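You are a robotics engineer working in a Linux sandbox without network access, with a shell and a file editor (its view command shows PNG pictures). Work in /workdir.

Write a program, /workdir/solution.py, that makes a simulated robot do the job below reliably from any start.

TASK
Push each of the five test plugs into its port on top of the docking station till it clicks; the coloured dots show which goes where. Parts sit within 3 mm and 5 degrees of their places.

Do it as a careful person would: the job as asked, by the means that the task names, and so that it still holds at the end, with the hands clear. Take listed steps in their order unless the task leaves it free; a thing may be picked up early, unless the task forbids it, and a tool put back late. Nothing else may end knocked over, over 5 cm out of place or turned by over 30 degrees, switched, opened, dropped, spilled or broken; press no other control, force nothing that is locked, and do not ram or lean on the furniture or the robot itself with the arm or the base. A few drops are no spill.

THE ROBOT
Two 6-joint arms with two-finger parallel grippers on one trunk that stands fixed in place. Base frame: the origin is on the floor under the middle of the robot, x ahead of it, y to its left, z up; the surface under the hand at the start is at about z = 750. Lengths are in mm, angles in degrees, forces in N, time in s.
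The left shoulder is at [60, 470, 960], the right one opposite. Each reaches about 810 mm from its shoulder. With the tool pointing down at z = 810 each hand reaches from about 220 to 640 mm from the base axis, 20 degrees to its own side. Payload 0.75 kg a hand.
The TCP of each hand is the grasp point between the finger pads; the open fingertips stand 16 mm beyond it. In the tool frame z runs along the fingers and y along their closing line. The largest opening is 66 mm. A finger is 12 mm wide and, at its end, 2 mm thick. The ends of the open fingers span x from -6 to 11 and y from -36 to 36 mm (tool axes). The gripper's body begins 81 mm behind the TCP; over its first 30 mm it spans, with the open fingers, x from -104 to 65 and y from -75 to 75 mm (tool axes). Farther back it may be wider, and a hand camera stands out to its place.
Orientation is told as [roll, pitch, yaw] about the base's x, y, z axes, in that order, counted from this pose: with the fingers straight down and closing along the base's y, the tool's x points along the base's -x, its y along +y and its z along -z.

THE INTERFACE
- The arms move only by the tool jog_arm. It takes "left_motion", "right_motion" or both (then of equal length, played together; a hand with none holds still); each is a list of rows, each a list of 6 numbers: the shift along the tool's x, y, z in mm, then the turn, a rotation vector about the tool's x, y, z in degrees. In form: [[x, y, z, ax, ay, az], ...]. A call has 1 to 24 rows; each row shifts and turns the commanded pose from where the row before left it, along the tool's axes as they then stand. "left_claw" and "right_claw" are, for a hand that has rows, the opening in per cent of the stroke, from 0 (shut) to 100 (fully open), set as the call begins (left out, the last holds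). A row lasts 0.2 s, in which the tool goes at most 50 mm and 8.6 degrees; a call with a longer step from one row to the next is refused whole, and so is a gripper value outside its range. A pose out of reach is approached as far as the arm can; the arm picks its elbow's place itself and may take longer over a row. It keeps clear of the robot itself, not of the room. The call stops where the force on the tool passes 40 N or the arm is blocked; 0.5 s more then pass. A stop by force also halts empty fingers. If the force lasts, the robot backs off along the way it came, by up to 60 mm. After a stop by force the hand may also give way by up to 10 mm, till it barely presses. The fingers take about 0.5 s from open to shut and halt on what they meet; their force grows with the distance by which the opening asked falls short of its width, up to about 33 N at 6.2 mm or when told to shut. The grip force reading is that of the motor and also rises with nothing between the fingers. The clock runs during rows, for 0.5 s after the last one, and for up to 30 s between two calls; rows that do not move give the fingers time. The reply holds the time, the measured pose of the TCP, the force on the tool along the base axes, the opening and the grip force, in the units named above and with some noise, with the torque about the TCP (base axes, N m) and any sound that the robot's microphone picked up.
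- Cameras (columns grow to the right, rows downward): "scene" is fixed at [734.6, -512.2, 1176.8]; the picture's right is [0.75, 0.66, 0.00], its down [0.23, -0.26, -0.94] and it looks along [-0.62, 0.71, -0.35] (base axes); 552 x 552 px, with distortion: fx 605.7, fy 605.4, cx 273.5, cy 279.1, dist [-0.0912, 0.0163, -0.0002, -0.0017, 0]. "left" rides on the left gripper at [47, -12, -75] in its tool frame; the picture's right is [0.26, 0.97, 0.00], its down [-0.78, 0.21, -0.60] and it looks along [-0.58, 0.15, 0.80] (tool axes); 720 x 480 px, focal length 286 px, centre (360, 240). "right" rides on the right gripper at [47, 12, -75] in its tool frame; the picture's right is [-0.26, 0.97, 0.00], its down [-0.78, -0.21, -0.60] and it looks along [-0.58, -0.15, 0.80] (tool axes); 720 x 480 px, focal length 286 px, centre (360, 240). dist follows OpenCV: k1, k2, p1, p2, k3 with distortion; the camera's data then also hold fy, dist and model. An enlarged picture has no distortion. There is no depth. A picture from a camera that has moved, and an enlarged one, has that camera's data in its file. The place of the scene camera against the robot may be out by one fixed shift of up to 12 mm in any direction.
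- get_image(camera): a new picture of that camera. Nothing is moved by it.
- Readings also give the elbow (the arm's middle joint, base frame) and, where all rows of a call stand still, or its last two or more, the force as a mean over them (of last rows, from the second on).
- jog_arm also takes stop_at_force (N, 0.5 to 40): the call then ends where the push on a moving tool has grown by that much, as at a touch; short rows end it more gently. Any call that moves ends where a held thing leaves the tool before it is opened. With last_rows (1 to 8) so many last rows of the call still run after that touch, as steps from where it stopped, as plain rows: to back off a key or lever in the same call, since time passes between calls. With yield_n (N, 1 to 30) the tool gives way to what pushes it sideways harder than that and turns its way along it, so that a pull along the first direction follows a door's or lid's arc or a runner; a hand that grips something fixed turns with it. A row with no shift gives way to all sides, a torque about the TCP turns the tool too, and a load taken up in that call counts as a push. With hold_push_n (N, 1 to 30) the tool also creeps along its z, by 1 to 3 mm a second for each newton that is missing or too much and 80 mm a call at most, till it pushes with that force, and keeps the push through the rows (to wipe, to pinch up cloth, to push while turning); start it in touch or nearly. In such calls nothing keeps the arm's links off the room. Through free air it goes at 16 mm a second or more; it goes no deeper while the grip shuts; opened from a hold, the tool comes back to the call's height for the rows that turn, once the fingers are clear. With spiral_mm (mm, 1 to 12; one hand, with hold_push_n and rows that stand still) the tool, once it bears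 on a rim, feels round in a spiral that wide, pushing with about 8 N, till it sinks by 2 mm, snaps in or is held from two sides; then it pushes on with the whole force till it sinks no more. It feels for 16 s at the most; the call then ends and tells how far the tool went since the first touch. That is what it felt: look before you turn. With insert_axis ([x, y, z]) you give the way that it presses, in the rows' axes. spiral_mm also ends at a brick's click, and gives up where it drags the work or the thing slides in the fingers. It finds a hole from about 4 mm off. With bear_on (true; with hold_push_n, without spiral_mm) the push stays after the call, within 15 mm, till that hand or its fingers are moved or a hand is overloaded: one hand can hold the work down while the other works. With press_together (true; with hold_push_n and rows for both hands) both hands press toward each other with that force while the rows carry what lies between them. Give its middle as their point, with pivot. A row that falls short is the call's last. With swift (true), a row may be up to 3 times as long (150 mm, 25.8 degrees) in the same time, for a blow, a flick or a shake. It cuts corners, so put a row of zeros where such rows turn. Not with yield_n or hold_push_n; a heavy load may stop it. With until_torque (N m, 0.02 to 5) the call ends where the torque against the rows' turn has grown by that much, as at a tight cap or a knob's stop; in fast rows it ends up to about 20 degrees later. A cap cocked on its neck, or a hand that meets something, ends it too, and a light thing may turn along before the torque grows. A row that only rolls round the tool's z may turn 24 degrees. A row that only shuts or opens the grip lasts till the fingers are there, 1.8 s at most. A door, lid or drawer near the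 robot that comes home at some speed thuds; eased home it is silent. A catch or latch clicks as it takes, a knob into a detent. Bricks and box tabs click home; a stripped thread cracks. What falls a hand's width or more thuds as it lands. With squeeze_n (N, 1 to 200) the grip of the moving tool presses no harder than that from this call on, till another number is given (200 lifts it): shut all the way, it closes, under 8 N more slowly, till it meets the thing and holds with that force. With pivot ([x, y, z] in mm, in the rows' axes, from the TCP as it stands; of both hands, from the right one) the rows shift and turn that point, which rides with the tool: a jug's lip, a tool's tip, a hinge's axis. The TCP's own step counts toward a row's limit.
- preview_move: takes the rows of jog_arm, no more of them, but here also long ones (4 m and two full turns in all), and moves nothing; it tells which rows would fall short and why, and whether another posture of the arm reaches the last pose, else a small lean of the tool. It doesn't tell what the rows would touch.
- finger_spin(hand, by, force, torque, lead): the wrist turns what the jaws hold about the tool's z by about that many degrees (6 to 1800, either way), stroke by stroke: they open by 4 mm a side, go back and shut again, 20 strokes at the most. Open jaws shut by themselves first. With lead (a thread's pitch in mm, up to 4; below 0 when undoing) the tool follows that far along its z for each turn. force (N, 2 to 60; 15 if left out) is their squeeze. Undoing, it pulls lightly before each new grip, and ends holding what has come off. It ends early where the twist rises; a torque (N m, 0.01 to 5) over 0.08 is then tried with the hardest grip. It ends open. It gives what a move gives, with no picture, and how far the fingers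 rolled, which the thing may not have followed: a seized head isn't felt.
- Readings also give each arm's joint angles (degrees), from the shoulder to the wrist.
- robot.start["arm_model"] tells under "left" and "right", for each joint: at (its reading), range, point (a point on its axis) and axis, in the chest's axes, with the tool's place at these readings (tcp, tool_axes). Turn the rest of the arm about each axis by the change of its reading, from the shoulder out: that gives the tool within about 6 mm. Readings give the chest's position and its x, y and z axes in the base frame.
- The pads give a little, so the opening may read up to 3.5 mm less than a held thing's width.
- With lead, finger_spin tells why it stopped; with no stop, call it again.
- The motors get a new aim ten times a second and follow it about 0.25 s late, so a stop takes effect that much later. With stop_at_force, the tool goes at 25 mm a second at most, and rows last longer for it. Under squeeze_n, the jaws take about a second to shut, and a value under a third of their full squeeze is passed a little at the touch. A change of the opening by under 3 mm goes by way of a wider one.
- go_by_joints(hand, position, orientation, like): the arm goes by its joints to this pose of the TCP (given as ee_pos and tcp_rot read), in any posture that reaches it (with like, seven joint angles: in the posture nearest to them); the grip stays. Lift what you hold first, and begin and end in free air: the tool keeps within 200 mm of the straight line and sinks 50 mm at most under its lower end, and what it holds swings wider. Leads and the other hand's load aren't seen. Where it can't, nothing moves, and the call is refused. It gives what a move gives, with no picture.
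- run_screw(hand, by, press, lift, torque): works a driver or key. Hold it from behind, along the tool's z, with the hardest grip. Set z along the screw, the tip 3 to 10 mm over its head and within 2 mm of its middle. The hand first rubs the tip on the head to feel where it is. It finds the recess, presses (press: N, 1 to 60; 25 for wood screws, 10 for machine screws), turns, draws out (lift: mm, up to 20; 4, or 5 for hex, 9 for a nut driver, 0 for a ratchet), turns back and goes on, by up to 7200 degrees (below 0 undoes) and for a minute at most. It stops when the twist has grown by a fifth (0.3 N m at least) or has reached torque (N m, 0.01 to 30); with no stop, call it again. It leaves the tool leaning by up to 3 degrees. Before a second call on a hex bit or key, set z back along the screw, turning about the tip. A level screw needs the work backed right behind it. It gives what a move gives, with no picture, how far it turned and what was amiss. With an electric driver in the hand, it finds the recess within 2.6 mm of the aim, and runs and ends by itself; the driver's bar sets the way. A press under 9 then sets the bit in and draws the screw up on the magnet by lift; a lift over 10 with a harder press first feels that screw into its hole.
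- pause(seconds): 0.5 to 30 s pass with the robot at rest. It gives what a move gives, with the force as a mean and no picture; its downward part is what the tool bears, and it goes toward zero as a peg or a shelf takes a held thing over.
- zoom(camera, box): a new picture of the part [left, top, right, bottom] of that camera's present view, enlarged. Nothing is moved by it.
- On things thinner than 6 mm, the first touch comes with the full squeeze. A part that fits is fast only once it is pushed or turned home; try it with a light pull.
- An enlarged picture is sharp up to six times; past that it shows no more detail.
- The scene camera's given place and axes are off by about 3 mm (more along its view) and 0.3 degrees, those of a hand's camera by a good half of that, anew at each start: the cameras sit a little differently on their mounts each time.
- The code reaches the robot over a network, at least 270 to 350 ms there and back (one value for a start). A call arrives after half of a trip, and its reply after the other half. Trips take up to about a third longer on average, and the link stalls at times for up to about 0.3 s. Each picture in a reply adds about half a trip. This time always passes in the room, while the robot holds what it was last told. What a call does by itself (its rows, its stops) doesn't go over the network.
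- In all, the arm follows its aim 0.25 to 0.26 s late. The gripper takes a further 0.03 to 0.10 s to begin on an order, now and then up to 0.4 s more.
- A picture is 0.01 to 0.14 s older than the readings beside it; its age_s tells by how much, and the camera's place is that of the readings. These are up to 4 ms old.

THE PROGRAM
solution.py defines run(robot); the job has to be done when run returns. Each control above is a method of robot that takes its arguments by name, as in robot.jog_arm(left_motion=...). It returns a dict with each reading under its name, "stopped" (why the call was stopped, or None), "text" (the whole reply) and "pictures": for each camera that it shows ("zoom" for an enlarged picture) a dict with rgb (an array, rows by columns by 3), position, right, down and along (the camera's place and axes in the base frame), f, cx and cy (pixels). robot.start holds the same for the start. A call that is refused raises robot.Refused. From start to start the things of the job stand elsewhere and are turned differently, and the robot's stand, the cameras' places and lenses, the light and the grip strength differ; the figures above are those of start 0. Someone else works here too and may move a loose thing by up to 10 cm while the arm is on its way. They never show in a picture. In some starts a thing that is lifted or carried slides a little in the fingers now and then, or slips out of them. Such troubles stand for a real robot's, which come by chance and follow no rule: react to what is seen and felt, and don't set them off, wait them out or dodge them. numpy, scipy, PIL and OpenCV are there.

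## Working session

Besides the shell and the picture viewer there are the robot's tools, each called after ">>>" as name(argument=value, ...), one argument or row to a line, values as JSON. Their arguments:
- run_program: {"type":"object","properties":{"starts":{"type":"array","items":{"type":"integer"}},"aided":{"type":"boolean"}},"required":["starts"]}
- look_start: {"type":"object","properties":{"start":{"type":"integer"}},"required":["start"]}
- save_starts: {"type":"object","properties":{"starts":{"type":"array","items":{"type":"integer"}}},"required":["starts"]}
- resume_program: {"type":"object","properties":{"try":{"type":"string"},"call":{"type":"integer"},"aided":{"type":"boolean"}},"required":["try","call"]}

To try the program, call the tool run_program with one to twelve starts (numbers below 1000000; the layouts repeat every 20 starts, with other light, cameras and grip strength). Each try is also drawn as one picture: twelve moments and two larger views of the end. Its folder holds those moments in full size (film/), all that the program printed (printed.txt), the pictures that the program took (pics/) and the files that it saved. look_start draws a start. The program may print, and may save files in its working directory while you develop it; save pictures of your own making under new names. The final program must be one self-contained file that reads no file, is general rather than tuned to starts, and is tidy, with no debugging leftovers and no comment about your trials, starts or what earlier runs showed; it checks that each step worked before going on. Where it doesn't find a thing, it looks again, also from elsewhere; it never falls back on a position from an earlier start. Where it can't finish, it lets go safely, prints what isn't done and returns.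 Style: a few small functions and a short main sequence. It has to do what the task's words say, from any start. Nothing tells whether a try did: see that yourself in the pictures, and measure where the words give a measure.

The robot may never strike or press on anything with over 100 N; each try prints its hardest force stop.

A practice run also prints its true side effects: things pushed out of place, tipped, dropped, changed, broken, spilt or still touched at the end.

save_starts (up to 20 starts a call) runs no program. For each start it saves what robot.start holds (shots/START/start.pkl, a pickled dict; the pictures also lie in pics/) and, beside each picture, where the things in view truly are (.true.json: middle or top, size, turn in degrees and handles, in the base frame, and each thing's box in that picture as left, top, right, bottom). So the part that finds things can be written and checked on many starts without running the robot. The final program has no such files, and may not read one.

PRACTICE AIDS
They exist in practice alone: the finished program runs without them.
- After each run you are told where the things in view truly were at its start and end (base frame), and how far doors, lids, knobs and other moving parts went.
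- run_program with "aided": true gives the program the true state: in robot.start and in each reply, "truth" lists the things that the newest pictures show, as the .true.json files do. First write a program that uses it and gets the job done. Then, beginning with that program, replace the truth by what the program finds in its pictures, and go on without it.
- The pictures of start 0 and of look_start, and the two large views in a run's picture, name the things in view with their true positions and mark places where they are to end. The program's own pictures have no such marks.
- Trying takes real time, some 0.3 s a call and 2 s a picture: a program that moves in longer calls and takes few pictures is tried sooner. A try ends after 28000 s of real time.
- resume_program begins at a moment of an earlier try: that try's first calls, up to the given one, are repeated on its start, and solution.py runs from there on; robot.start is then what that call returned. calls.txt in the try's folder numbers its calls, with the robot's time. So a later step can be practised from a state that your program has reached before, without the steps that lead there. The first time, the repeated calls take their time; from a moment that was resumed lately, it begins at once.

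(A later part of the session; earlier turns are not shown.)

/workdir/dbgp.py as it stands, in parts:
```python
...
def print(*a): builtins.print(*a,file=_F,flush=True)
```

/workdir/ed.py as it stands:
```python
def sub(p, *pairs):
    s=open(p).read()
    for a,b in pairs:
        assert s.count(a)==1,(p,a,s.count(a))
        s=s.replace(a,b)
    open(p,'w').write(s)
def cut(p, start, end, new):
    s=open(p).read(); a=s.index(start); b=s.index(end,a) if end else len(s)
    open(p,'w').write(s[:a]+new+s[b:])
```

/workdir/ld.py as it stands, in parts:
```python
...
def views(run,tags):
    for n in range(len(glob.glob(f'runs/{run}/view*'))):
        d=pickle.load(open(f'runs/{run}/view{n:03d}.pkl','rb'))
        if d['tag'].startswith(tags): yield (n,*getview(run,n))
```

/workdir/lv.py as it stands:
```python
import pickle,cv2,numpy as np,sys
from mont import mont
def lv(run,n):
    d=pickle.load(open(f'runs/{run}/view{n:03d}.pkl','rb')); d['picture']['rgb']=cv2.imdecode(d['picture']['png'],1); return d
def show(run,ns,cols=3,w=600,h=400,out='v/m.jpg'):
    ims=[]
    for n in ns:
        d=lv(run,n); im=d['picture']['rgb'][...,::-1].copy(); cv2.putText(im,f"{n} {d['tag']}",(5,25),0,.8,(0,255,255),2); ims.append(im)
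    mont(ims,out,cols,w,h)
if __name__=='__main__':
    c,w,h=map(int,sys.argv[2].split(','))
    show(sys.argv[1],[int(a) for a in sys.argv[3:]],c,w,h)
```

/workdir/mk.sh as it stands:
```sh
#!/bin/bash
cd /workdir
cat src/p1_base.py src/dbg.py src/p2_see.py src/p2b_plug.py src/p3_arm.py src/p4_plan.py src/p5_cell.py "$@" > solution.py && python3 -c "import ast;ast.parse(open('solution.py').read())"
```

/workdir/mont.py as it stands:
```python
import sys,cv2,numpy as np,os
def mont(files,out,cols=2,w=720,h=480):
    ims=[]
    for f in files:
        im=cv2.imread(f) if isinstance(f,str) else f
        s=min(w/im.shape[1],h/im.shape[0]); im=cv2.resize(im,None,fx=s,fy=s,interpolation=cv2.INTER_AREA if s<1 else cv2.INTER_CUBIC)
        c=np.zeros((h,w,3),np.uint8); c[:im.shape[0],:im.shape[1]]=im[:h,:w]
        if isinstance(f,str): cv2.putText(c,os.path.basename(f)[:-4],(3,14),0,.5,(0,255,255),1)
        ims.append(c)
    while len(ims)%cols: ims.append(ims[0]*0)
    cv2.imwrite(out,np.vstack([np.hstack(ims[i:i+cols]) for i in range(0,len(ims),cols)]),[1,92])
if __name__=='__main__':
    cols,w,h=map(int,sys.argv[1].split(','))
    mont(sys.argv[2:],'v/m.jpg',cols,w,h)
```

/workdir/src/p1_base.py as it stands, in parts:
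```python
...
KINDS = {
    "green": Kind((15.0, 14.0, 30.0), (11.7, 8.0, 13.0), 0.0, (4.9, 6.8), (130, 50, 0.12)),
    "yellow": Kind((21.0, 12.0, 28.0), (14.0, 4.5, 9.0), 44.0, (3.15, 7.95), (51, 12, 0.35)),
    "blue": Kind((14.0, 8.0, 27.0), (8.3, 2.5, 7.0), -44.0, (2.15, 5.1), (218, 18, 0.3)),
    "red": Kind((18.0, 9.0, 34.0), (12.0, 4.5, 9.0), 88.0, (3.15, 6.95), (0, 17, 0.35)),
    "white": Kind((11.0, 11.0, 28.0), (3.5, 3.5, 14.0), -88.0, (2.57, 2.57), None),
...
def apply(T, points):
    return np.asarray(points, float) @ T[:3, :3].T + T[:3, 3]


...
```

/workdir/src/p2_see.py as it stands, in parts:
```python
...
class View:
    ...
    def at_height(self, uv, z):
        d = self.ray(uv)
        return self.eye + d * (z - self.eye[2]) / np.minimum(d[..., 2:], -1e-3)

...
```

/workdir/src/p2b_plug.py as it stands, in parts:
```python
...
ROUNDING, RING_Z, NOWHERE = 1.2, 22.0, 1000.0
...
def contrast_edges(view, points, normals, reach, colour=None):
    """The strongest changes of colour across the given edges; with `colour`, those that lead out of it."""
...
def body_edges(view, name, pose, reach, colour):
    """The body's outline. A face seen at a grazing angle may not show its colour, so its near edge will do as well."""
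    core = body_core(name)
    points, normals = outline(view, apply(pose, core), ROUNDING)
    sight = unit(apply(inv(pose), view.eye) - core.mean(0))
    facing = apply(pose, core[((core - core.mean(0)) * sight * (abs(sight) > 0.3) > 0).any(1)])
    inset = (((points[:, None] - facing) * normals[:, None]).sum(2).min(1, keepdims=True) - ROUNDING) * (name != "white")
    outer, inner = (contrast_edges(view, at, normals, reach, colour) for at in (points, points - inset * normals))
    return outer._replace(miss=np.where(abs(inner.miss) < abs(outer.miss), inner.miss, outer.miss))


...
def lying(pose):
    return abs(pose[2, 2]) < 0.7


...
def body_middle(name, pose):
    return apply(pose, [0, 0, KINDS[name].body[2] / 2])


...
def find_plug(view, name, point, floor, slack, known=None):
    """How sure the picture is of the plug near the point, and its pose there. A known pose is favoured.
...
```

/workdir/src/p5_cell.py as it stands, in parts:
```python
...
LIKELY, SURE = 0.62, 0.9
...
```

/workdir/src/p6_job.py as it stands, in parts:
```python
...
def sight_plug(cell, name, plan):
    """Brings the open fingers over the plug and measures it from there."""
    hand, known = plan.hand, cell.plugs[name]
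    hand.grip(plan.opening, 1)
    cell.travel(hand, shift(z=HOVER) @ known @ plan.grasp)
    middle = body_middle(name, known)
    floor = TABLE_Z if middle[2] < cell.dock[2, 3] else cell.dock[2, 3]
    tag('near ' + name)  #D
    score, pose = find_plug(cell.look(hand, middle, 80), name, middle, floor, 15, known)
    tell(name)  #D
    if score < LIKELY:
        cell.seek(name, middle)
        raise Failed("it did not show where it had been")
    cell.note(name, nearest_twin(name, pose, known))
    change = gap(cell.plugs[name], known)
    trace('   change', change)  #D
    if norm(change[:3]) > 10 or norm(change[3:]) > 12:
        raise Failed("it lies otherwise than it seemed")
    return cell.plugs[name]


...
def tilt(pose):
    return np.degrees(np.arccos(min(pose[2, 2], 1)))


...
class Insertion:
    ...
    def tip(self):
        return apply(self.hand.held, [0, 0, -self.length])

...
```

```bash
cd /workdir; cat > t56.py <<'E'
exec(open('ld.py').read())
import sys
for run in sys.argv[1:]:
  out=[]
  for n,d,v in views(run,('near',)):
    name=d['tag'].split()[1]
    if name=='white': continue
    k=(d.get('plugs') or {}).get(name)
    t=[t for t in d['truth'] if t['name'].startswith(name)]
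    if not t: continue
    t=t[0]
    p=body_middle(name,k) if k is not None else v.at_height(np.array([360.,240]),t['centre'][2]+(5 if t['tilt']<45 else 0))
    sc,pose=find_plug(v,name,p,750,15,k)
    if pose is None: continue
    (w,tt,L),tip=KINDS[name].body,KINDS[name].tip[2]
    c=apply(pose,[0,0,(L-tip)/2])
    out.append('%s%d %s %.2f dz%+.0f t%.0f/%.0f'%(name[0],n,'L' if lying(pose) else 'S',sc,c[2]-t['centre'][2],tilt(pose),t['tilt']))
    if len(out)>=12: break
  print(run,' | '.join(out))
E
(python3 t56.py 016_start11 014_start16 > o1.txt &  python3 t56.py 014_start3 014_start18 > o2.txt; wait); cat o1.txt o2.txt
python3 - <<'E'
from ed import *
sub('src/p2b_plug.py',("""    inset = (((points[:, None] - facing) * normals[:, None]).sum(2).min(1, keepdims=True) - ROUNDING) * (name != "white")
    outer, inner = (contrast_edges(view, at, normals, reach, colour) for at in (points, points - inset * normals))
    return outer._replace(miss=np.where(abs(inner.miss) < abs(outer.miss), inner.miss, outer.miss))
""","""    inset = (((points[:, None] - facing) * normals[:, None]).sum(2).min(1) - ROUNDING) * (name != "white")
    outer, inner = (contrast_edges(view, at, normals, reach, colour) for at in (points, points - inset[:, None] * normals))
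    return outer._replace(miss=np.where(abs(inner.miss) < abs(outer.miss), inner.miss, outer.miss),
                          scale=outer.scale * np.where(inset > 0.3, 0.35, 1))
"""))
E
echo; (python3 t56.py 016_start11 014_start16 > o1.txt &  python3 t56.py 014_start3 014_start18 > o2.txt; wait); cat o1.txt o2.txt
```

```text
016_start11 g18 S 1.22 dz+0 t0/0 | y28 S 1.27 dz+0 t0/0 | r42 S 1.20 dz-0 t0/0 | b66 S 1.17 dz-1 t1/0 | b70 L 1.48 dz+4 t90/90 | b74 L 1.47 dz+4 t90/90 | b81 L 1.48 dz+4 t90/90 | b94 L 1.45 dz+4 t90/90 | b98 L 1.45 dz+4 t90/90 | b102 L 1.51 dz+4 t90/90 | b104 L 1.52 dz+4 t89/90 | b108 L 1.43 dz+4 t88/90
014_start16 g21 S 1.04 dz+3 t0/0 | g25 S 1.06 dz+3 t0/0 | b32 S 1.03 dz+2 t0/0 | b39 L 0.76 dz+5 t90/90 | b40 L 0.72 dz-7 t90/90 | b41 L 1.00 dz+6 t90/90 | b45 L 1.40 dz+7 t90/90 | r52 S 0.90 dz+3 t0/0 | y59 S 1.10 dz+4 t0/0
014_start3 g18 S 1.02 dz+3 t0/0 | b25 S 1.06 dz+7 t1/0 | y51 L 0.73 dz+2 t90/76 | y52 L 1.16 dz+3 t75/76 | y53 L 0.72 dz+4 t90/76 | y54 L 0.69 dz-1 t90/76 | y58 L 0.93 dz+5 t90/90 | y78 L 1.04 dz+5 t90/90 | y98 L 1.04 dz+5 t90/90 | y118 L 1.07 dz+5 t90/90 | y138 L 1.04 dz+5 t90/90 | r158 S 1.05 dz+3 t0/0
014_start18 b22 S 1.08 dz+3 t0/0 | g29 S 1.05 dz+5 t0/0 | y48 S 1.09 dz+3 t0/0 | r55 S 1.11 dz+3 t1/0

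016_start11 g18 S 1.22 dz+0 t0/0 | y28 S 1.27 dz+0 t0/0 | r42 S 1.20 dz-0 t0/0 | b66 S 1.17 dz-1 t0/0 | b70 L 1.46 dz+3 t90/90 | b74 L 1.51 dz+4 t90/90 | b81 L 1.48 dz+3 t90/90 | b94 L 1.46 dz+4 t90/90 | b98 L 1.49 dz+3 t90/90 | b102 L 1.50 dz+4 t90/90 | b104 L 1.51 dz+4 t89/90 | b108 L 1.41 dz+4 t88/90
014_start16 g21 S 1.04 dz+3 t0/0 | g25 S 1.06 dz+3 t0/0 | b32 S 1.03 dz+2 t0/0 | b39 L 0.76 dz+5 t90/90 | b40 L 0.77 dz+5 t90/90 | b41 L 1.00 dz+6 t90/90 | b45 L 1.40 dz+7 t90/90 | r52 S 0.90 dz+3 t0/0 | y59 S 1.10 dz+4 t0/0
014_start3 g18 S 1.02 dz+3 t0/0 | b25 S 1.06 dz+7 t1/0 | y51 L 0.73 dz+2 t90/76 | y52 L 1.16 dz+3 t75/76 | y53 L 0.72 dz+4 t90/76 | y54 L 0.69 dz-1 t90/76 | y58 L 0.94 dz+5 t90/90 | y78 L 1.04 dz+5 t90/90 | y98 L 1.04 dz+5 t90/90 | y118 L 1.07 dz+5 t90/90 | y138 L 1.04 dz+5 t90/90 | r158 S 1.05 dz+3 t0/0
014_start18 b22 S 1.08 dz+3 t0/0 | g29 S 1.05 dz+5 t0/0 | y48 S 1.09 dz+3 t0/0 | r55 S 1.11 dz+3 t1/0
```

```bash
cd /workdir; python3 - <<'E'
from ed import *
sub('src/p6_job.py',("    if score < LIKELY:\n","    if score < LIKELY + 0.08:\n"))
E
./mk.sh src/p6_job.py
```

```text
(no output)
```

>>> run_program(
  starts=[11,12,15,16,3,1],
  aided=true,
)

```text
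start 11: the program ran to its end; ended at 845 s after 343 calls; force stops 1, the hardest at 40 N; side effects: none; picture: runs/017_start11/film.png
truly, at the start (base frame, mm): red usb test plug middle [534.0, 83.0, 784.0], turned -5.0 degrees; yellow video test plug middle [346.0, 92.0, 768.0], turned -82.0 degrees; green network test plug middle [439.0, 180.0, 771.0], turned -134.0 degrees; blue charging test plug middle [455.0, 90.0, 783.0], turned -5.0 degrees; white audio test plug middle [533.0, 200.0, 755.0], turned -89.0 degrees; docking station middle [460.0, -95.0, 797.0], turned -90.0 degrees; test plug rack middle [494.0, 86.0, 761.0], turned -5.0 degrees
truly, at the end (base frame, mm): red usb test plug middle [460.0, -9.0, 849.0], turned -92.0 degrees; yellow video test plug middle [460.0, -53.0, 846.0], turned -90.0 degrees; green network test plug middle [460.0, -97.0, 845.0], turned -90.0 degrees; blue charging test plug middle [460.0, -141.0, 847.0], turned 90.0 degrees; white audio test plug middle [460.0, -185.0, 843.0], turned 25.0 degrees; docking station middle [460.0, -97.0, 797.0], turned -90.0 degrees; test plug rack middle [494.0, 87.0, 761.0], turned -5.0 degrees
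truly, parts that move: kitchen scale tare button slides from 0 (shut) to 2 (open) mm: -0 at the start, -0 to -0 on the way, -0 at the end; tools drawer slides from 0 (shut) to 380 (open) mm: 0 at the start, 0 to 0 on the way, 0 at the end; cables drawer slides from 0 (shut) to 380 (open) mm: 0 at the start, 0 to 0 on the way, 0 at the end; fume fan switch slides from 0 (shut) to 12 (open) mm: 0 at the start, 0 to 0 on the way, 0 at the end; fume fan rotor turns from 0 (shut) to 360 (open) degrees: -0 at the start, -0 to -0 on the way, -0 at the end; drives drawer slides from 0 (shut) to 380 (open) mm: 0 at the start, 0 to 0 on the way, 0 at the end
The white plug: it did not show where it had been.
All five plugs clicked home.

start 12: the program ran to its end; ended at 902 s after 386 calls; force stops 0; side effects: none; picture: runs/017_start12/film.png
truly, at the start (base frame, mm): red usb test plug middle [479.0, 27.0, 784.0], turned 6.0 degrees; yellow video test plug middle [330.0, 55.0, 760.0], turned 3.0 degrees; green network test plug middle [476.0, 108.0, 771.0], turned 30.0 degrees; blue charging test plug middle [399.0, 19.0, 783.0], turned 6.0 degrees; white audio test plug middle [284.0, -129.0, 755.0], turned 116.0 degrees; docking station middle [410.0, -195.0, 797.0], turned -90.0 degrees; test plug rack middle [439.0, 23.0, 761.0], turned 6.0 degrees; kitchen scale tare button middle [634.0, -290.0, 769.0], slid to -0.0 (shut 0.0, open 2.0); kitchen scale middle [720.0, -235.0, 759.0], turned -90.0 degrees; microfibre cloth middle [663.0, 38.0, 753.0]
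truly, at the end (base frame, mm): red usb test plug middle [410.0, -109.0, 849.0], turned -90.0 degrees; yellow video test plug middle [410.0, -152.0, 846.0], turned -90.0 degrees; green network test plug middle [410.0, -197.0, 845.0], turned 90.0 degrees; blue charging test plug middle [410.0, -241.0, 847.0], turned 90.0 degrees; white audio test plug middle [409.0, -285.0, 843.0], turned 101.0 degrees; docking station middle [410.0, -197.0, 797.0], turned -90.0 degrees; kitchen scale tare button middle [634.0, -290.0, 769.0], slid to -0.0 (shut 0.0, open 2.0); laptop bottom cover middle [660.0, 343.0, 752.0], turned -95.0 degrees
truly, parts that move: kitchen scale tare button slides from 0 (shut) to 2 (open) mm: -0 at the start, -0 to -0 on the way, -0 at the end; fume fan switch slides from 0 (shut) to 12 (open) mm: 0 at the start, 0 to 0 on the way, 0 at the end; fume fan rotor turns from 0 (shut) to 360 (open) degrees: -0 at the start, -0 to -0 on the way, -0 at the end
All five plugs clicked home.

start 15: the program ran to its end; ended at 734 s after 302 calls; force stops 0; side effects: none; picture: runs/017_start15/film.png
truly, at the start (base frame, mm): red usb test plug middle [407.0, 5.0, 784.0], turned 0.0 degrees; yellow video test plug middle [361.0, -33.0, 768.0], turned 40.0 degrees; green network test plug middle [283.0, -49.0, 771.0], turned -68.0 degrees; blue charging test plug middle [327.0, 5.0, 783.0], turned 0.0 degrees; white audio test plug middle [477.0, 5.0, 755.0], turned 172.0 degrees; docking station middle [360.0, -195.0, 797.0], turned -90.0 degrees; test plug rack middle [367.0, 5.0, 761.0], turned 0.0 degrees; kitchen scale tare button middle [584.0, -290.0, 769.0], slid to -0.0 (shut 0.0, open 2.0); kitchen scale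 middle [670.0, -235.0, 759.0], turned -90.0 degrees
truly, at the end (base frame, mm): red usb test plug middle [359.0, -109.0, 849.0], turned 91.0 degrees; yellow video test plug middle [360.0, -153.0, 846.0], turned 90.0 degrees; green network test plug middle [360.0, -197.0, 845.0], turned -90.0 degrees; blue charging test plug middle [360.0, -241.0, 847.0], turned 90.0 degrees; white audio test plug middle [360.0, -285.0, 843.0], turned -173.0 degrees; docking station middle [360.0, -197.0, 797.0], turned -90.0 degrees; kitchen scale tare button middle [584.0, -290.0, 769.0], slid to -0.0 (shut 0.0, open 2.0); laptop bottom cover middle [610.0, 343.0, 752.0], turned -95.0 degrees
truly, parts that move: kitchen scale tare button slides from 0 (shut) to 2 (open) mm: -0 at the start, -0 to -0 on the way, -0 at the end; fume fan switch slides from 0 (shut) to 12 (open) mm: 0 at the start, 0 to 0 on the way, 0 at the end; fume fan rotor turns from 0 (shut) to 360 (open) degrees: -0 at the start, -0 to -0 on the way, -0 at the end
All five plugs clicked home.

start 16: the program ran to its end; ended at 784 s after 335 calls; force stops 0; side effects: none; picture: runs/017_start16/film.png
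truly, at the start (base frame, mm): red usb test plug middle [490.0, 112.0, 784.0], turned 2.0 degrees; yellow video test plug middle [557.0, 41.0, 768.0], turned -72.0 degrees; green network test plug middle [564.0, 210.0, 771.0], turned 161.0 degrees; blue charging test plug middle [410.0, 109.0, 783.0], turned 2.0 degrees; white audio test plug middle [565.0, -43.0, 755.0], turned 97.0 degrees; docking station middle [460.0, -95.0, 797.0], turned -90.0 degrees; test plug rack middle [450.0, 110.0, 761.0], turned 2.0 degrees; kitchen scale tare button middle [684.0, -190.0, 769.0], slid to -0.0 (shut 0.0, open 2.0)
truly, at the end (base frame, mm): red usb test plug middle [460.0, -9.0, 849.0], turned -92.0 degrees; yellow video test plug middle [460.0, -53.0, 846.0], turned -90.0 degrees; green network test plug middle [460.0, -97.0, 845.0], turned 90.0 degrees; blue charging test plug middle [460.0, -141.0, 847.0], turned 91.0 degrees; white audio test plug middle [459.0, -185.0, 843.0], turned 134.0 degrees; docking station middle [460.0, -97.0, 797.0], turned -90.0 degrees; test plug rack middle [450.0, 111.0, 761.0], turned 2.0 degrees
truly, parts that move: kitchen scale tare button slides from 0 (shut) to 2 (open) mm: -0 at the start, -0 to -0 on the way, -0 at the end; fume fan rotor turns from 0 (shut) to 360 (open) degrees: -0 at the start, -0 to -0 on the way, -0 at the end; fume fan switch slides from 0 (shut) to 12 (open) mm: 0 at the start, 0 to 0 on the way, 0 at the end
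All five plugs clicked home.

start 3: the program ran to its end; ended at 742 s after 326 calls; force stops 1, the hardest at 40 N; side effects: none; picture: runs/017_start3/film.png
truly, at the start (base frame, mm): red usb test plug middle [440.0, 28.0, 784.0], turned -6.0 degrees; yellow video test plug middle [369.0, 74.0, 758.0], turned 175.0 degrees; green network test plug middle [412.0, 136.0, 771.0], turned -101.0 degrees; blue charging test plug middle [360.0, 37.0, 783.0], turned -6.0 degrees; white audio test plug middle [261.0, -16.0, 755.0], turned 43.0 degrees; test plug rack middle [400.0, 32.0, 761.0], turned -6.0 degrees; docking station middle [360.0, -145.0, 797.0], turned -90.0 degrees; microfibre cloth middle [613.0, 88.0, 753.0]; laptop bottom cover middle [610.0, 393.0, 752.0], turned -95.0 degrees; steel screw dish middle [750.0, 150.0, 765.0], turned -90.0 degrees
truly, at the end (base frame, mm): red usb test plug middle [359.0, -58.0, 849.0], turned -89.0 degrees; yellow video test plug middle [360.0, -102.0, 847.0], turned -90.0 degrees; green network test plug middle [360.0, -146.0, 845.0], turned -89.0 degrees; blue charging test plug middle [360.0, -190.0, 847.0], turned 90.0 degrees; white audio test plug middle [360.0, -234.0, 843.0], turned 71.0 degrees; docking station middle [360.0, -146.0, 797.0], turned -90.0 degrees; laptop bottom cover middle [610.0, 393.0, 752.0], turned -95.0 degrees; kitchen scale tare button middle [584.0, -240.0, 769.0], slid to -0.0 (shut 0.0, open 2.0)
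truly, parts that move: kitchen scale tare button slides from 0 (shut) to 2 (open) mm: -0 at the start, -0 to -0 on the way, -0 at the end; fume fan switch slides from 0 (shut) to 12 (open) mm: 0 at the start, 0 to 0 on the way, 0 at the end; fume fan rotor turns from 0 (shut) to 360 (open) degrees: -0 at the start, -0 to -0 on the way, -0 at the end
The yellow plug: it lies otherwise than it seemed.
All five plugs clicked home.

start 1: the program ran to its end; ended at 729 s after 310 calls; force stops 0; side effects: none; picture: runs/017_start1/film.png
truly, at the start (base frame, mm): red usb test plug middle [407.0, 55.0, 784.0], turned 0.0 degrees; yellow video test plug middle [244.0, 56.0, 768.0], turned -32.0 degrees; green network test plug middle [461.0, -41.0, 771.0], turned -79.0 degrees; blue charging test plug middle [327.0, 55.0, 783.0], turned 0.0 degrees; white audio test plug middle [466.0, -112.0, 755.0], turned -63.0 degrees; docking station middle [360.0, -145.0, 797.0], turned -90.0 degrees; test plug rack middle [367.0, 55.0, 761.0], turned 0.0 degrees; kitchen scale tare button middle [584.0, -240.0, 769.0], slid to -0.0 (shut 0.0, open 2.0); kitchen scale middle [670.0, -185.0, 759.0], turned -90.0 degrees; microfibre cloth middle [613.0, 88.0, 753.0]
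truly, at the end (base frame, mm): red usb test plug middle [360.0, -58.0, 849.0], turned -90.0 degrees; yellow video test plug middle [360.0, -102.0, 846.0], turned -90.0 degrees; green network test plug middle [360.0, -146.0, 845.0], turned -90.0 degrees; blue charging test plug middle [360.0, -190.0, 847.0], turned 90.0 degrees; white audio test plug middle [360.0, -234.0, 843.0], turned 38.0 degrees; docking station middle [360.0, -146.0, 797.0], turned -90.0 degrees; laptop bottom cover middle [610.0, 393.0, 752.0], turned -95.0 degrees; kitchen scale tare button middle [584.0, -240.0, 769.0], slid to -0.0 (shut 0.0, open 2.0); test plug rack middle [367.0, 56.0, 761.0], turned 0.0 degrees
truly, parts that move: kitchen scale tare button slides from 0 (shut) to 2 (open) mm: -0 at the start, -0 to -0 on the way, -0 at the end; fume fan switch slides from 0 (shut) to 12 (open) mm: 0 at the start, 0 to 0 on the way, 0 at the end; fume fan rotor turns from 0 (shut) to 360 (open) degrees: -0 at the start, -0 to -0 on the way, -0 at the end
All five plugs clicked home.
```

```bash
cd /workdir; python3 sm.py 017_start{11,12,15,16,3,1}; grep -h "passed its limit" runs/017_start*/dbg.txt | cut -c1-330
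```

```text
##### 017_start11 All five plugs clicked home.
fing76 fing63 cost 4.81 6 
91.0 GREEN l c4 lean45 z836 str577: near(v18 1.16) d2°4mm hig:0.88 las:0.79 <1,-1,864 t1> FELT TF [-1,-3,-8] pre:0.88(v27 5°1mm) <-2,0,849 t5> PUSH14 T [-1,1,-13] pre:0.78 <0,1,845 t1> !err[2,-1,7] 
201.2 YELLOW l c3 lean38 z836 str562: near(v30 1.24) d0°2mm hig:0.75 port40(v36 0) las:0.74 <0,0,857 t0> FELT TF [-1,-2,-7] pre:0.79 <-1,1,847 t5> PUSH14 T [-1,1,-8] pre:0.78 <0,1,846 t1> 
290.7 BLUE l c17 lean-45 z757 str559: near(v42 1.17) d1°2mm dow:0.43(v45 0°1mm) 
349.9 BLUE r c7 lean55 z836 str432: near(v46 1.52) d0°4mm hel:0.55(v48 0°0mm) hig:0.66 las:0.74 <0,1,856 t1> FELT TT [1,0,-6] pre:0.70 <0,0,847 t1> 
450.5 RED l c1 lean30 z836 str550: near(v56 1.10) d3°0mm bet:0.72(v57 4°1mm) hig:0.72(v61 4°2mm) port41(v62 0) las:0.66 <0,-1,863 t1> port39(v64 0) las:0.79 <0,0,860 t0> FELT TT [1,0,-9] port27(v66 1) pre:0.75 <0,0,849 t1> 
551.5 WHITE l c15 lean-45 z756 str564: near(v68 1.16) d0°1mm dow:0.82 
605.7 WHITE r c4 lean50 z836 str410: near(v72 -0.25) **FAILED The white plug it did not show where it had been** 
643.2 WHITE r c16 lean70 z756 str434: near(v75 1.09) d0°1mm hel:0.80(v77 1°5mm) dow:0.81 
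718.3 WHITE r c6 lean50 z836 str410: near(v79 1.17) d1°1mm !err[-3,0,-7] port32(v82 1) hig:0.85 las:0.84 <1,0,860 t1> FELT TT [0,0,-15] pre:0.87 <0,-1,843 t2> 
813.3 INSPECT b:0.80/2(v91 t1 z2) <0,0,847 t1> g:0.86/2(v93 t1 z0) <0,0,845 t0> r:0.94/2(v95 t1 z0) <0,0,849 t1> w:0.84/2(v97 t1 z-1) <0,0,843 t1> y:0.91/2(v99 t1 z0) <0,0,846 t0> END 844.7
##### 017_start12 All five plugs clicked home.
fing64 fing81 far white(v14 0.22) far white(v15 0.38) far white(v16 0.29) far white(v18 0.49) far white(v19 0.30) far white(v20 0.47) far white(v22 0.44) far white(v23 0.38) far white(v24 0.17) far white(v26 0.66) cost 5.84 6 
109.0 GREEN l c3 lean20 z763 str525: near(v27 1.11) d4°3mm hel:0.48(v29 1°1mm) dow:0.61(v30 1°1mm) 
178.0 GREEN r c0 lean20 z836 str508: near(v31 1.26) d1°2mm hel:0.59(v33 1°0mm) hig:0.81 las:0.82 <0,3,860 t1> las:0.74 <0,3,861 t1> las:0.83 <0,3,860 t0> FELT TT [0,-4,-14] pre:0.77 <-1,0,844 t1> 
296.1 YELLOW l c8 lean90 z760 str482: near(v45 1.40) d0°2mm !err[1,5,-5] hel:0.63(v47 1°1mm) dow:0.78 
364.6 YELLOW r c5 lean50 z836 str387: !err[2,4,6] near(v49 1.48) d0°3mm hig:0.90(v54 1°4mm) port34(v55 0) las:0.83 <1,3,859 t1> port41(v57 0) las:0.91 <0,2,855 t0> port39(v59 1) las:0.91 <2,2,859 t0> FELT TT [0,-1,-8] port31(v61 1) pre:0.76 <-1,-1,846 t3> 
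481.2 BLUE r c1 lean30 z836 str381: near(v63 1.16) d0°3mm hel:0.64(v65 0°0mm) hig:0.78 port41(v69 0) las:0.82 <2,2,858 t1> port41(v71 0) las:0.78 <2,1,858 t1> port38(v73 0) las:0.81 <2,1,858 t1> FELT TT [-1,-1,-6] pre:0.75 <-1,0,847 t4> PUSH14 T [-1,-2,-6] pre:0.85 <0,0,847 t1> 
596.0 WHITE r c8 lean-90 z756 str522: near(v79 0.96) d0°3mm dow:0.88 
651.4 WHITE r c4 lean50 z836 str276: near(v83 1.14) d0°4mm hig:0.81 las:0.81 <3,1,861 t1> las:0.82 <3,2,864 t1> las:0.83 <3,3,863 t1> FELT TF [1,0,-11] pre:0.80(v96 6°2mm) <0,1,847 t4> PUSH14 T [-1,-1,-15] port76(v98 4) pre:0.82 <0,0,843 t0> 
764.4 RED r c4 lean30 z836 str450: near(v99 1.28) d1°5mm hel:0.68(v101 2°5mm) port98(v102 4) hig:0.85 las:0.90 <1,1,861 t1> FELT TT [0,0,-9] pre:0.89 <0,0,849 t2> 
868.0 INSPECT b:0.86/2(v111 t1 z1) <0,0,847 t0> g:0.88/2(v113 t1 z0) <0,0,845 t0> r:0.93/2(v115 t1 z0) <0,0,849 t2> w:0.87/2(v117 t0 z-1) <-1,0,843 t0> y:0.91/2(v119 t0 z1) <0,1,846 t0> !err[2,-1,-8] END 902.0
##### 017_start15 All five plugs clicked home.
fing72 fing80 cost 4.14 6 
90.9 GREEN r c0 lean10 z836 str438: near(v18 1.18) d2°1mm hig:0.79 las:0.88 <-1,1,862 t1> las:0.89 <-2,0,862 t1> las:0.68 <-2,1,861 t1> FELT TT [1,-1,-13] pre:0.77 <-1,-1,845 t5> PUSH14 T [1,-1,-13] pre:0.81 <-2,-1,845 t2> 
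206.8 YELLOW r c4 lean20 z836 str400: near(v34 1.21) d1°3mm port182(v37 4) hig:0.89 las:0.90 <1,0,858 t0> FELT TT [0,0,-9] pre:0.81 <0,-1,846 t1> 
304.4 BLUE r c0 lean10 z836 str367: near(v44 1.21) d0°3mm port42(v48 1) hig:0.80 port32(v50 0) las:0.81 <0,2,858 t1> port32(v52 0) las:0.72 <0,2,858 t1> port35(v54 0) las:0.79 <-1,2,856 t0> FELT TT [0,-1,-7] port31(v56 0) pre:0.77 <0,0,847 t3> 
399.8 RED r c0 lean30 z836 str403: !err[0,0,7] near(v58 1.07) d0°3mm port42(v62 1) hig:0.82 port35(v64 0) las:0.86 <0,1,862 t1> FELT TT [0,-1,-10] port22(v66 6) pre1:0.89 <-1,-1,849 t2> 
490.3 WHITE l c19 lean110 z756 str463: near(v68 1.16) d0°4mm !err[-1,1,-8] dow:0.83 
565.5 WHITE r c6 lean55 z836 str250: near(v72 1.11) d1°4mm hig:0.78 port99(v79 4) las:0.77 <1,0,861 t0> FELT TT [2,-2,-16] port40(v80 2) pre:0.74(v81 4°1mm) <0,1,843 t3> 
700.3 INSPECT b:0.79/2(v84 t1 z1) <0,0,847 t1> g:0.80/2(v86 t1 z0) <0,0,845 t0> r:0.90/2(v88 t0 z0) <-1,0,849 t1> w:0.80/2(v90 t1 z-1) <0,0,843 t1> y:0.89/2(v92 t1 z0) <0,0,846 t0> END 733.4
##### 017_start16 All five plugs clicked home.
fing76 fing63 far white(v14 0.33) far white(v15 0.32) far white(v16 0.33) cost 2.73 6 
95.6 GREEN l c3 lean20 z763 str528: near(v21 1.19) d0°3mm dow:0.64(v24 1°0mm) 
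155.2 GREEN r c0 lean20 z836 str512: near(v25 1.27) d1°3mm hig:0.65 las:0.65 <0,0,859 t1> las:0.76 <0,1,862 t0> FELT TT [0,0,-12] pre:0.70 <-1,-1,845 t4> PUSH14 T [0,-1,-13] pre:0.68 <0,-1,844 t0> 
260.6 BLUE l c11 lean-45 z757 str505: near(v39 1.17) d1°3mm dow:0.42(v42 1°6mm) 
327.1 BLUE r c5 lean50 z836 str440: !err[3,3,7] near(v43 1.54) d0°8mm hel:0.56(v45 0°1mm) hig:0.85(v48 2°4mm) las:0.77 <-1,1,857 t1> las:0.81 <-1,0,855 t1> FELT TT [2,1,-7] pre:0.72 <-1,0,847 t2> 
433.4 RED l c0 lean30 z836 str554: near(v55 0.99) d5°1mm bet:0.88(v56 5°1mm) hig:0.87 las:0.73 <1,-2,863 t0> port35(v63 0) las:0.72 <0,-1,862 t0> FELT TT [1,1,-7] port30(v65 8) port88(v66 4) pre:0.75 <0,1,849 t2> !err[1,0,7] 
530.6 YELLOW l c4 lean38 z836 str562: near(v67 1.27) d0°3mm port61(v70 8) hig:0.90 port44(v73 0) las:0.85 <1,-1,860 t1> FELT TT [0,-1,-8] port31(v75 1) pre:0.75 <0,0,846 t3> !err[0,0,8] 
598.0 WHITE r c54 lean110 z756 str432: near(v77 1.22) d1°1mm off[-2,1,-2] hel:0.43(v79 1°1mm) dow:0.36(v80 2°8mm) 
659.7 WHITE r c13 lean50 z836 str375: near(v81 1.13) d2°2mm port27(v84 1) hig:0.87 las:0.78 <0,1,862 t0> FELT TT [0,0,-15] port42(v89 1) pre:0.82 <-1,0,843 t2> 
757.1 INSPECT b:0.79/2(v93 t1 z1) <0,0,847 t0> g:0.80/2(v95 t1 z0) <0,0,845 t0> r:0.92/2(v97 t2 z1) <0,0,849 t2> w:0.87/2(v99 t0 z-1) <-1,0,843 t1> y:0.90/2(v101 t1 z1) <0,0,846 t2> END 784.1
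##### 017_start3 All five plugs clicked home.
fing76 fing68 cost 2.57 6 
85.1 GREEN l c2 lean45 z836 str562: near(v18 1.19) d2°5mm hig:0.74 las:0.88 <0,-1,863 t2> FELT TT [1,-1,-13] pre:0.80 <0,1,845 t2> !err[0,-1,8] 
175.3 WHITE r c13 lean90 z756 str490: !err[1,1,-7] near(v28 1.24) d0°3mm dow:0.71 
235.8 WHITE r c4 lean50 z836 str271: near(v32 1.12) d0°3mm off[2,3,-1] hig:0.86 las:0.77(v39 5°1mm) <2,2,863 t1> las:0.77(v41 4°1mm) <2,1,861 t5> las:0.83 <1,1,861 t1> FELT TT [-1,0,-15] pre:0.80 <-1,-1,843 t3> 
336.2 YELLOW l c9 lean130 z760 str477: near(v46 0.83) d63°4mm **FAILED The yellow plug it lies otherwise than it seemed** 
362.9 YELLOW l c11 lean70 z756 str445: near(v47 1.45) d0°1mm dow:0.97 
422.2 YELLOW r c6 lean50 z836 str390: !err[4,2,7] near(v51 0.86) d1°1mm off[3,2,0] !err[-8,-7,-18] hig:0.94 las:0.92 <2,1,859 t1> FELT TT [0,0,-8] pre:0.73 <0,-1,847 t2> 
513.7 BLUE r c2 lean20 z836 str374: near(v61 1.22) d0°2mm hel:0.48(v63 0°5mm) hig:0.82(v66 1°4mm) port35(v67 0) las:0.80 <0,2,858 t0> port32(v69 0) las:0.86 <0,2,856 t1> port32(v71 0) las:0.79 <0,1,856 t1> FELT TT [0,-1,-6] port20(v73 1) pre1:0.86 <0,0,847 t1> !err[2,-1,-7] 
609.5 RED l c0 lean20 z836 str559: near(v75 1.17) d1°3mm port42(v79 0) hig:0.98 port34(v81 0) las:0.85 <0,0,861 t0> FELT TT [1,0,-8] port20(v83 0) pre1:0.86 <0,0,849 t2> 
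712.9 INSPECT b:0.80/2(v87 t1 z1) <0,0,847 t0> g:0.88/2(v89 t2 z0) <0,0,845 t1> r:0.94/2(v91 t2 z0) <-1,0,849 t2> w:0.84/2(v93 t0 z-1) <0,0,843 t0> y:0.93/2(v95 t1 z1) <0,0,847 t1> !err[3,-2,-8] END 742.2
##### 017_start1 All five plugs clicked home.
fing83 fing77 far white(v13 0.23) far white(v14 0.32) far white(v15 0.35) cost 2.19 6 
94.0 GREEN r c1 lean30 z836 str385: near(v21 1.20) d2°3mm bet:0.74(v22 5°1mm) hel:0.58(v23 1°5mm) hig:0.82 las:0.84 <0,2,860 t1> las:0.71 <-1,0,863 t1> port44(v31 0) las:0.77 <0,0,860 t1> FELT TT [0,-1,-14] pre:0.76 <-1,0,845 t3> 
201.3 YELLOW r c1 lean20 z836 str437: near(v35 1.05) d1°3mm port38(v39 0) hig:0.87 port32(v41 0) las:0.88 <-1,3,859 t1> port32(v43 0) las:0.72 <-1,1,859 t0> FELT TT [3,2,-8] port31(v45 1) pre:0.85 <-1,0,846 t3> PUSH14 T [0,-1,-9] port28(v47 1) pre:0.85 <0,-1,846 t1> 
311.5 RED l c0 lean20 z836 str553: near(v49 0.97) d5°1mm bet:0.84(v50 5°1mm) hig:0.89 las:0.87 <-1,-1,862 t0> port43(v57 0) las:0.86 <0,-1,860 t0> FELT TT [2,0,-9] port20(v59 1) pre1:0.84 <0,0,849 t2> 
407.0 WHITE r c11 lean-90 z756 str499: !err[2,-1,-7] near(v61 1.21) d0°1mm dow:0.83 
463.4 WHITE r c4 lean50 z836 str358: near(v65 1.14) d0°3mm port36(v68 1) port42(v69 1) hig:0.91 las:0.91 <0,0,862 t0> FELT TF [2,-1,-11] pre:0.93 <-1,-1,848 t4> PUSH14 T [0,0,-16] pre:0.93 <-1,-1,843 t1> 
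567.1 BLUE r c2 lean20 z836 str380: near(v77 1.23) d0°2mm hig:0.88 port35(v83 0) las:0.89 <-1,1,858 t1> port36(v85 0) las:0.87 <-1,1,858 t1> port36(v87 0) las:0.85 <0,1,858 t1> FELT TT [3,2,-6] port27(v89 1) pre:0.78 <0,-1,847 t3> PUSH14 T [-1,-1,-7] port25(v91 2) pre:0.83 <-1,0,847 t1> 
697.1 INSPECT b:0.79/2(v95 t0 z1) <0,0,847 t1> g:0.85/2(v97 t1 z0) <0,0,845 t0> r:0.92/2(v99 t1 z0) <0,0,849 t0> w:0.82/2(v101 t0 z-1) <0,0,843 t0> y:0.82/2(v103 t0 z0) <0,0,846 t0> !err[0,-1,-8] END 728.8
 737.1       jog r 3 {'right_claw': 24.242424242424242} [348.99 -92.57 764.29] F [-0.7  0.8  0.9] w 26.0 stopped in row 1 (right hand): the force on the tool passed its limit at 40 N (the readings are from after the stop); the commanded pose is now the measured one stops so far: 1, the hardest at 40 N
 259.5       jog r 3 {'right_claw': 24.242424242424242} [ 494.56 -244.94  765.02] F [5.1 0.7 0.2] w 21.5 stopped in row 1 (right hand): the force on the tool passed its limit at 40 N (the readings are from after the stop); the commanded pose is now the measured one stops so far: 1, the hardest at 40 N
```

```bash
cd /workdir; awk '$1>=728 && $1<=742' runs/017_start11/dbg.txt | cut -c1-200 | grep -v "^ *[0-9.]* *watch"; echo; awk '$1>=596 && $1<=645' runs/017_start11/dbg.txt | grep -E "TRUTH|jog|PLAN|HELD" | cut -c1-170; echo;  awk '$1>=436 && $1<=462' runs/017_start3/dbg.txt | grep -E "TRUTH|jog|PLAN|HELD|follow|grasp" | cut -c1-170; grep -A0 " port " runs/017_start16/dbg.txt | awk '$1>500 && $1<575' | cut -c1-170
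```

```text
 728.2       jog r 11  [348.7  -92.65 796.69] F [-5.2 -5.   4.8] w 31.1  
 728.2       follow right xyz [ 1.72 -0.72  2.96] stretch 358.46
 728.2 == near white
 728.2    [view 79 right f=787]
 728.2    find white 1.17 [353.04 -68.34 754.9 ] [-0.25 -0.97  0.  ] [1.17 1.16 1.16 1.13 1.13]
 728.2    TRUTH [([353.0, -80.0, 756.0], -15.0, 90)] dock [[460.0, -97.0, 797.0]]
 728.2    change [-0.11  0.03  0.52 -0.4  -0.75 -0.6 ]
 732.1       jog r 3  [346.12 -91.23 784.06] F [-4.6 -5.6  5.9] w 31.1  
 732.1       follow right xyz [-0.68  1.46 -1.11] stretch 360.76
 732.1    miss [ 0.63 -1.48  1.09] [-0.13 -0.24  0.13]
 733.6       jog r 3  [346.44 -93.18 770.11] F [-5.8 -5.   6.7] w 31.1  
 733.6       follow right xyz [-0.34 -0.52 -0.07] stretch 361.2
 733.6 == between white
 733.6    [view 80 right f=721]
 733.6    refit white 0.8 1 [ 0.05 -0.03 -0.02  0.01  0.25 -0.08]
 735.8       jog r 2  [348.25 -92.95 764.48] F [ -8.5 -13.3  13.9] w 31.3  
 735.8       follow right xyz [ 1.5  -0.51  3.39] stretch 362.12
 735.8    miss [-1.51  0.49 -3.44] [-0.07  0.21 -0.01]
 735.8    grasp off [ 0.84  1.57 -1.15] headroom 2.23
 737.1       jog r 3 {'right_claw': 24.242424242424242} [348.99 -92.57 764.29] F [-0.7  0.8  0.9] w 26.0 stopped in row 1 (right hand): the force on the tool passed its limit at 40 N (the readings are
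 739.0       jog r 4 {'right_claw': 0.0} [348.79 -92.07 764.59] F [0.3 1.2 1.2] w 9.7  stops so far: 1, the hardest at 40 N
 741.4       jog r 7  [350.53 -91.26 799.53] F [ 5.9  5.3 -7.2] w 9.6  stops so far: 1, the hardest at 40 N
 741.4       follow right xyz [1.7  0.84 4.91] stretch 359.27
 741.4 == held white
 741.4    [view 81 right f=685]
 741.4    refit white 0.72 1 [ 0.12 -1.75 -0.12 -0.76 -0.3  -1.42]
 741.4    HELD white 0.72 1 [ 0.12 -1.75 -0.12 -0.76 -0.3  -1.42]
 741.4    TRUTH [([357.0, -80.0, 791.0], -14.0, 91)] dock [[460.0, -97.0, 797.0]]

 598.1       jog l 4  [ 369.8  -161.21  776.5 ] F [ 1.3 -2.6  3.9] w 9.7  
 599.8       jog l 4  [ 374.29 -159.55  768.76] F [-7.6 17.5  4.6] w 9.7  
 601.9       jog l 5 {'left_claw': 22.727272727272727} [ 374.67 -159.66  768.65] F [-2.5  1.8  4.9] w 14.3  
 603.6       jog l 3 {'left_claw': 33.333333333333336} [ 374.62 -159.86  768.58] F [-2.9  7.9  3.6] w 21.6  
 605.7       jog l 6  [ 374.48 -158.42  793.98] F [  7.  -17.5  -7.2] w 21.6  
 605.7    TRUTH [([384.0, -175.0, 755.0], -150.0, 90)] dock [[460.0, -97.0, 797.0]]
 605.7 PLAN white right 4.27 open 31.0 lean 50.0 [ 458.32 -181.47  836.  ] stretch 410.02
 607.2       jog r 1 {'right_claw': 46.96969696969697} [ 327.86 -400.93 1018.06] F [2.  0.6 0.6] w 31.2  
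 610.1       jog l 10  [ 374.16 -157.83  930.57] F [-0.8 -0.3 -6.7] w 21.6  
 615.8       jog l 24  [ 350.51  381.14 1015.05] F [10.1 -3.9  1.2] w 21.6  
 617.6       jog l 4  [ 331.16  399.51 1015.08] F [10.1 -3.2  0.7] w 21.6  
 623.4       jog r 24  [ 372.34 -158.72  934.12] F [ -6.8 -12.8  -0.6] w 31.2  
 624.5       jog r 1  [ 372.64 -157.13  933.81] F [ -6.5 -12.7  -0.6] w 31.2  
 627.6       jog r 11  [ 373.14 -151.82  796.37] F [-1.8 -1.4  2.7] w 31.2  
 627.6    TRUTH [([389.0, -94.0, 756.0], 27.0, 90)] dock [[460.0, -97.0, 797.0]]
 634.8       jog r 9  [ 371.4  -155.1   919.36] F [-1.1 -1.8 -6.2] w 31.2  
 640.5       jog r 24  [ 318.63 -165.04 1027.63] F [ 8.4 10.3  4.1] w 31.2  
 641.6       jog r 1  [ 318.14 -164.93 1027.55] F [6.6 8.5 1.9] w 31.2  
 643.2       jog r 3 {'right_claw': 100.0} [ 318.14 -165.03 1027.65] F [7.  7.7 1.5] w 65.9  
 643.2    TRUTH [([390.0, -76.0, 756.0], -151.0, 90)] dock [[460.0, -97.0, 797.0]]
 643.2 PLAN white right 15.54 open 39.75 lean 70.0 [353.73 -68.57 755.5 ] stretch 433.79

 437.8       jog r 24  [357.52  40.65 960.19] F [ -7.8 -10.7  -0.7] w 41.3  stops so far: 1, the hardest at 40 N
 440.6       jog r 10  [284.19 140.81 927.63] F [ -7.3 -15.9   0. ] w 41.3  stops so far: 1, the hardest at 40 N
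 440.6       follow right xyz [ 1.99 -0.86 -2.43] stretch 547.12
 443.7       jog r 11  [285.69 143.86 800.42] F [ 0.1 -0.2  4.4] w 41.3  stops so far: 1, the hardest at 40 N
 443.7       follow right xyz [3.71 2.06 6.78] stretch 532.84
 443.7    TRUTH [([284.0, 159.0, 756.0], -178.0, 90)] dock [[360.0, -146.0, 797.0]]
 449.0       jog r 4  [281.68 141.72 784.14] F [-2.9 -3.4  2.4] w 41.3  stops so far: 1, the hardest at 40 N
 449.0       follow right xyz [-0.17  0.17 -0.84] stretch 532.82
 450.4       jog r 3  [281.47 138.81 767.25] F [ -6.3 -13.    5. ] w 41.3  stops so far: 1, the hardest at 40 N
 450.4       follow right xyz [-0.48 -2.64 -2.74] stretch 533.29
 452.4       jog r 2  [284.04 141.68 765.93] F [ -6.2 -14.    8.1] w 41.1  stops so far: 1, the hardest at 40 N
 452.4       follow right xyz [1.96 0.43 4.39] stretch 535.44
 453.5       jog r 1  [284.8  143.66 765.47] F [-0.5 -5.1  7.8] w 41.2  stops so far: 1, the hardest at 40 N
 453.5       follow right xyz [2.96 2.23 3.89] stretch 534.99
 454.8       jog r 2  [284.81 143.47 765.27] F [5.7 4.8 8.4] w 41.1  stops so far: 1, the hardest at 40 N
 454.8       follow right xyz [2.96 2.03 3.69] stretch 534.8
 456.0       jog r 2  [284.35 143.22 765.26] F [4.9 8.2 8.9] w 40.9  stops so far: 1, the hardest at 40 N
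 456.0       follow right xyz [2.46 1.83 3.69] stretch 535.12
 457.1       jog r 1  [284.15 143.32 765.56] F [6.3 7.8 9.8] w 40.7  stops so far: 1, the hardest at 40 N
 457.1       follow right xyz [2.26 1.93 3.99] stretch 535.07
 457.1    grasp off [ 2.76  2.28 -0.24] headroom 2.86
 458.8       jog r 3 {'right_claw': 39.39393939393939} [276.95 143.77 765.75] F [ 3.8  7.3 11.6] w 25.4  stops so far: 1, the hardest at 40 N
 460.6       jog r 4 {'right_claw': 0.0} [275.99 144.   765.57] F [ 3.7  6.7 12.7] w 19.6  stops so far: 1, the hardest at 40 N
 502.6    port 35 [35, 0, 35, 35, 0, 35, 35] [-0.09 -0.03  0.11  0.4  -0.15 -0.26]
 502.6    port 106 [106, 21, 106, 106, 106, 106, 106] [ 0.17 -0.31  0.23  2.29  0.72 -1.91]
 513.2    port 30 [21, 30, 21, 22, 22, 24, 21] [-0.06 -0.01  4.72  7.35  1.64  0.41]
 513.2    port 88 [88, 28, 12, 88, 88, 88, 16] [ 0.45 -0.3  -4.41 -4.3  -0.8  -2.28]
 558.3    port 61 [12, 23, 8, 26, 61, 46, 10] [-0.04 -0.19 -4.32 -7.5  -1.9  -0.05]
 566.9    port 53 [53, 9, 53, 53, 11, 53, 53] [-0.07 -0.01 -0.73 -0.36 -0.   -0.07]
 566.9    port 111 [111, 106, 111, 111, 111, 111, 111] [ 0.15 -0.39  0.12  1.92  1.52 -1.62]
 573.0    port 44 [44, 12, 14, 44, 9, 44, 13] [-0.02 -0.04 -0.08  0.03 -0.17 -0.19]
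 573.0    port 114 [114, 114, 114, 114, 114, 114, 114] [ 0.18 -0.4   0.27  1.97  1.77 -1.79]
```

```bash
cd /workdir; python3 - <<'E'
from lv import *
ims=[]
for run,ns in (('017_start11',[71,72,75,80]),('017_start3',[51,52]),('017_start16',[65,66])):
  for n in ns:
    d=lv(run,n); im=d['picture']['rgb'][...,::-1].copy(); cv2.putText(im,f"{run[9:]}:{n} {d['tag']}",(5,25),0,.8,(0,255,255),2); ims.append(im)
mont(ims,'v/m.jpg',4,480,320)
E
```

```text
(no output)
```

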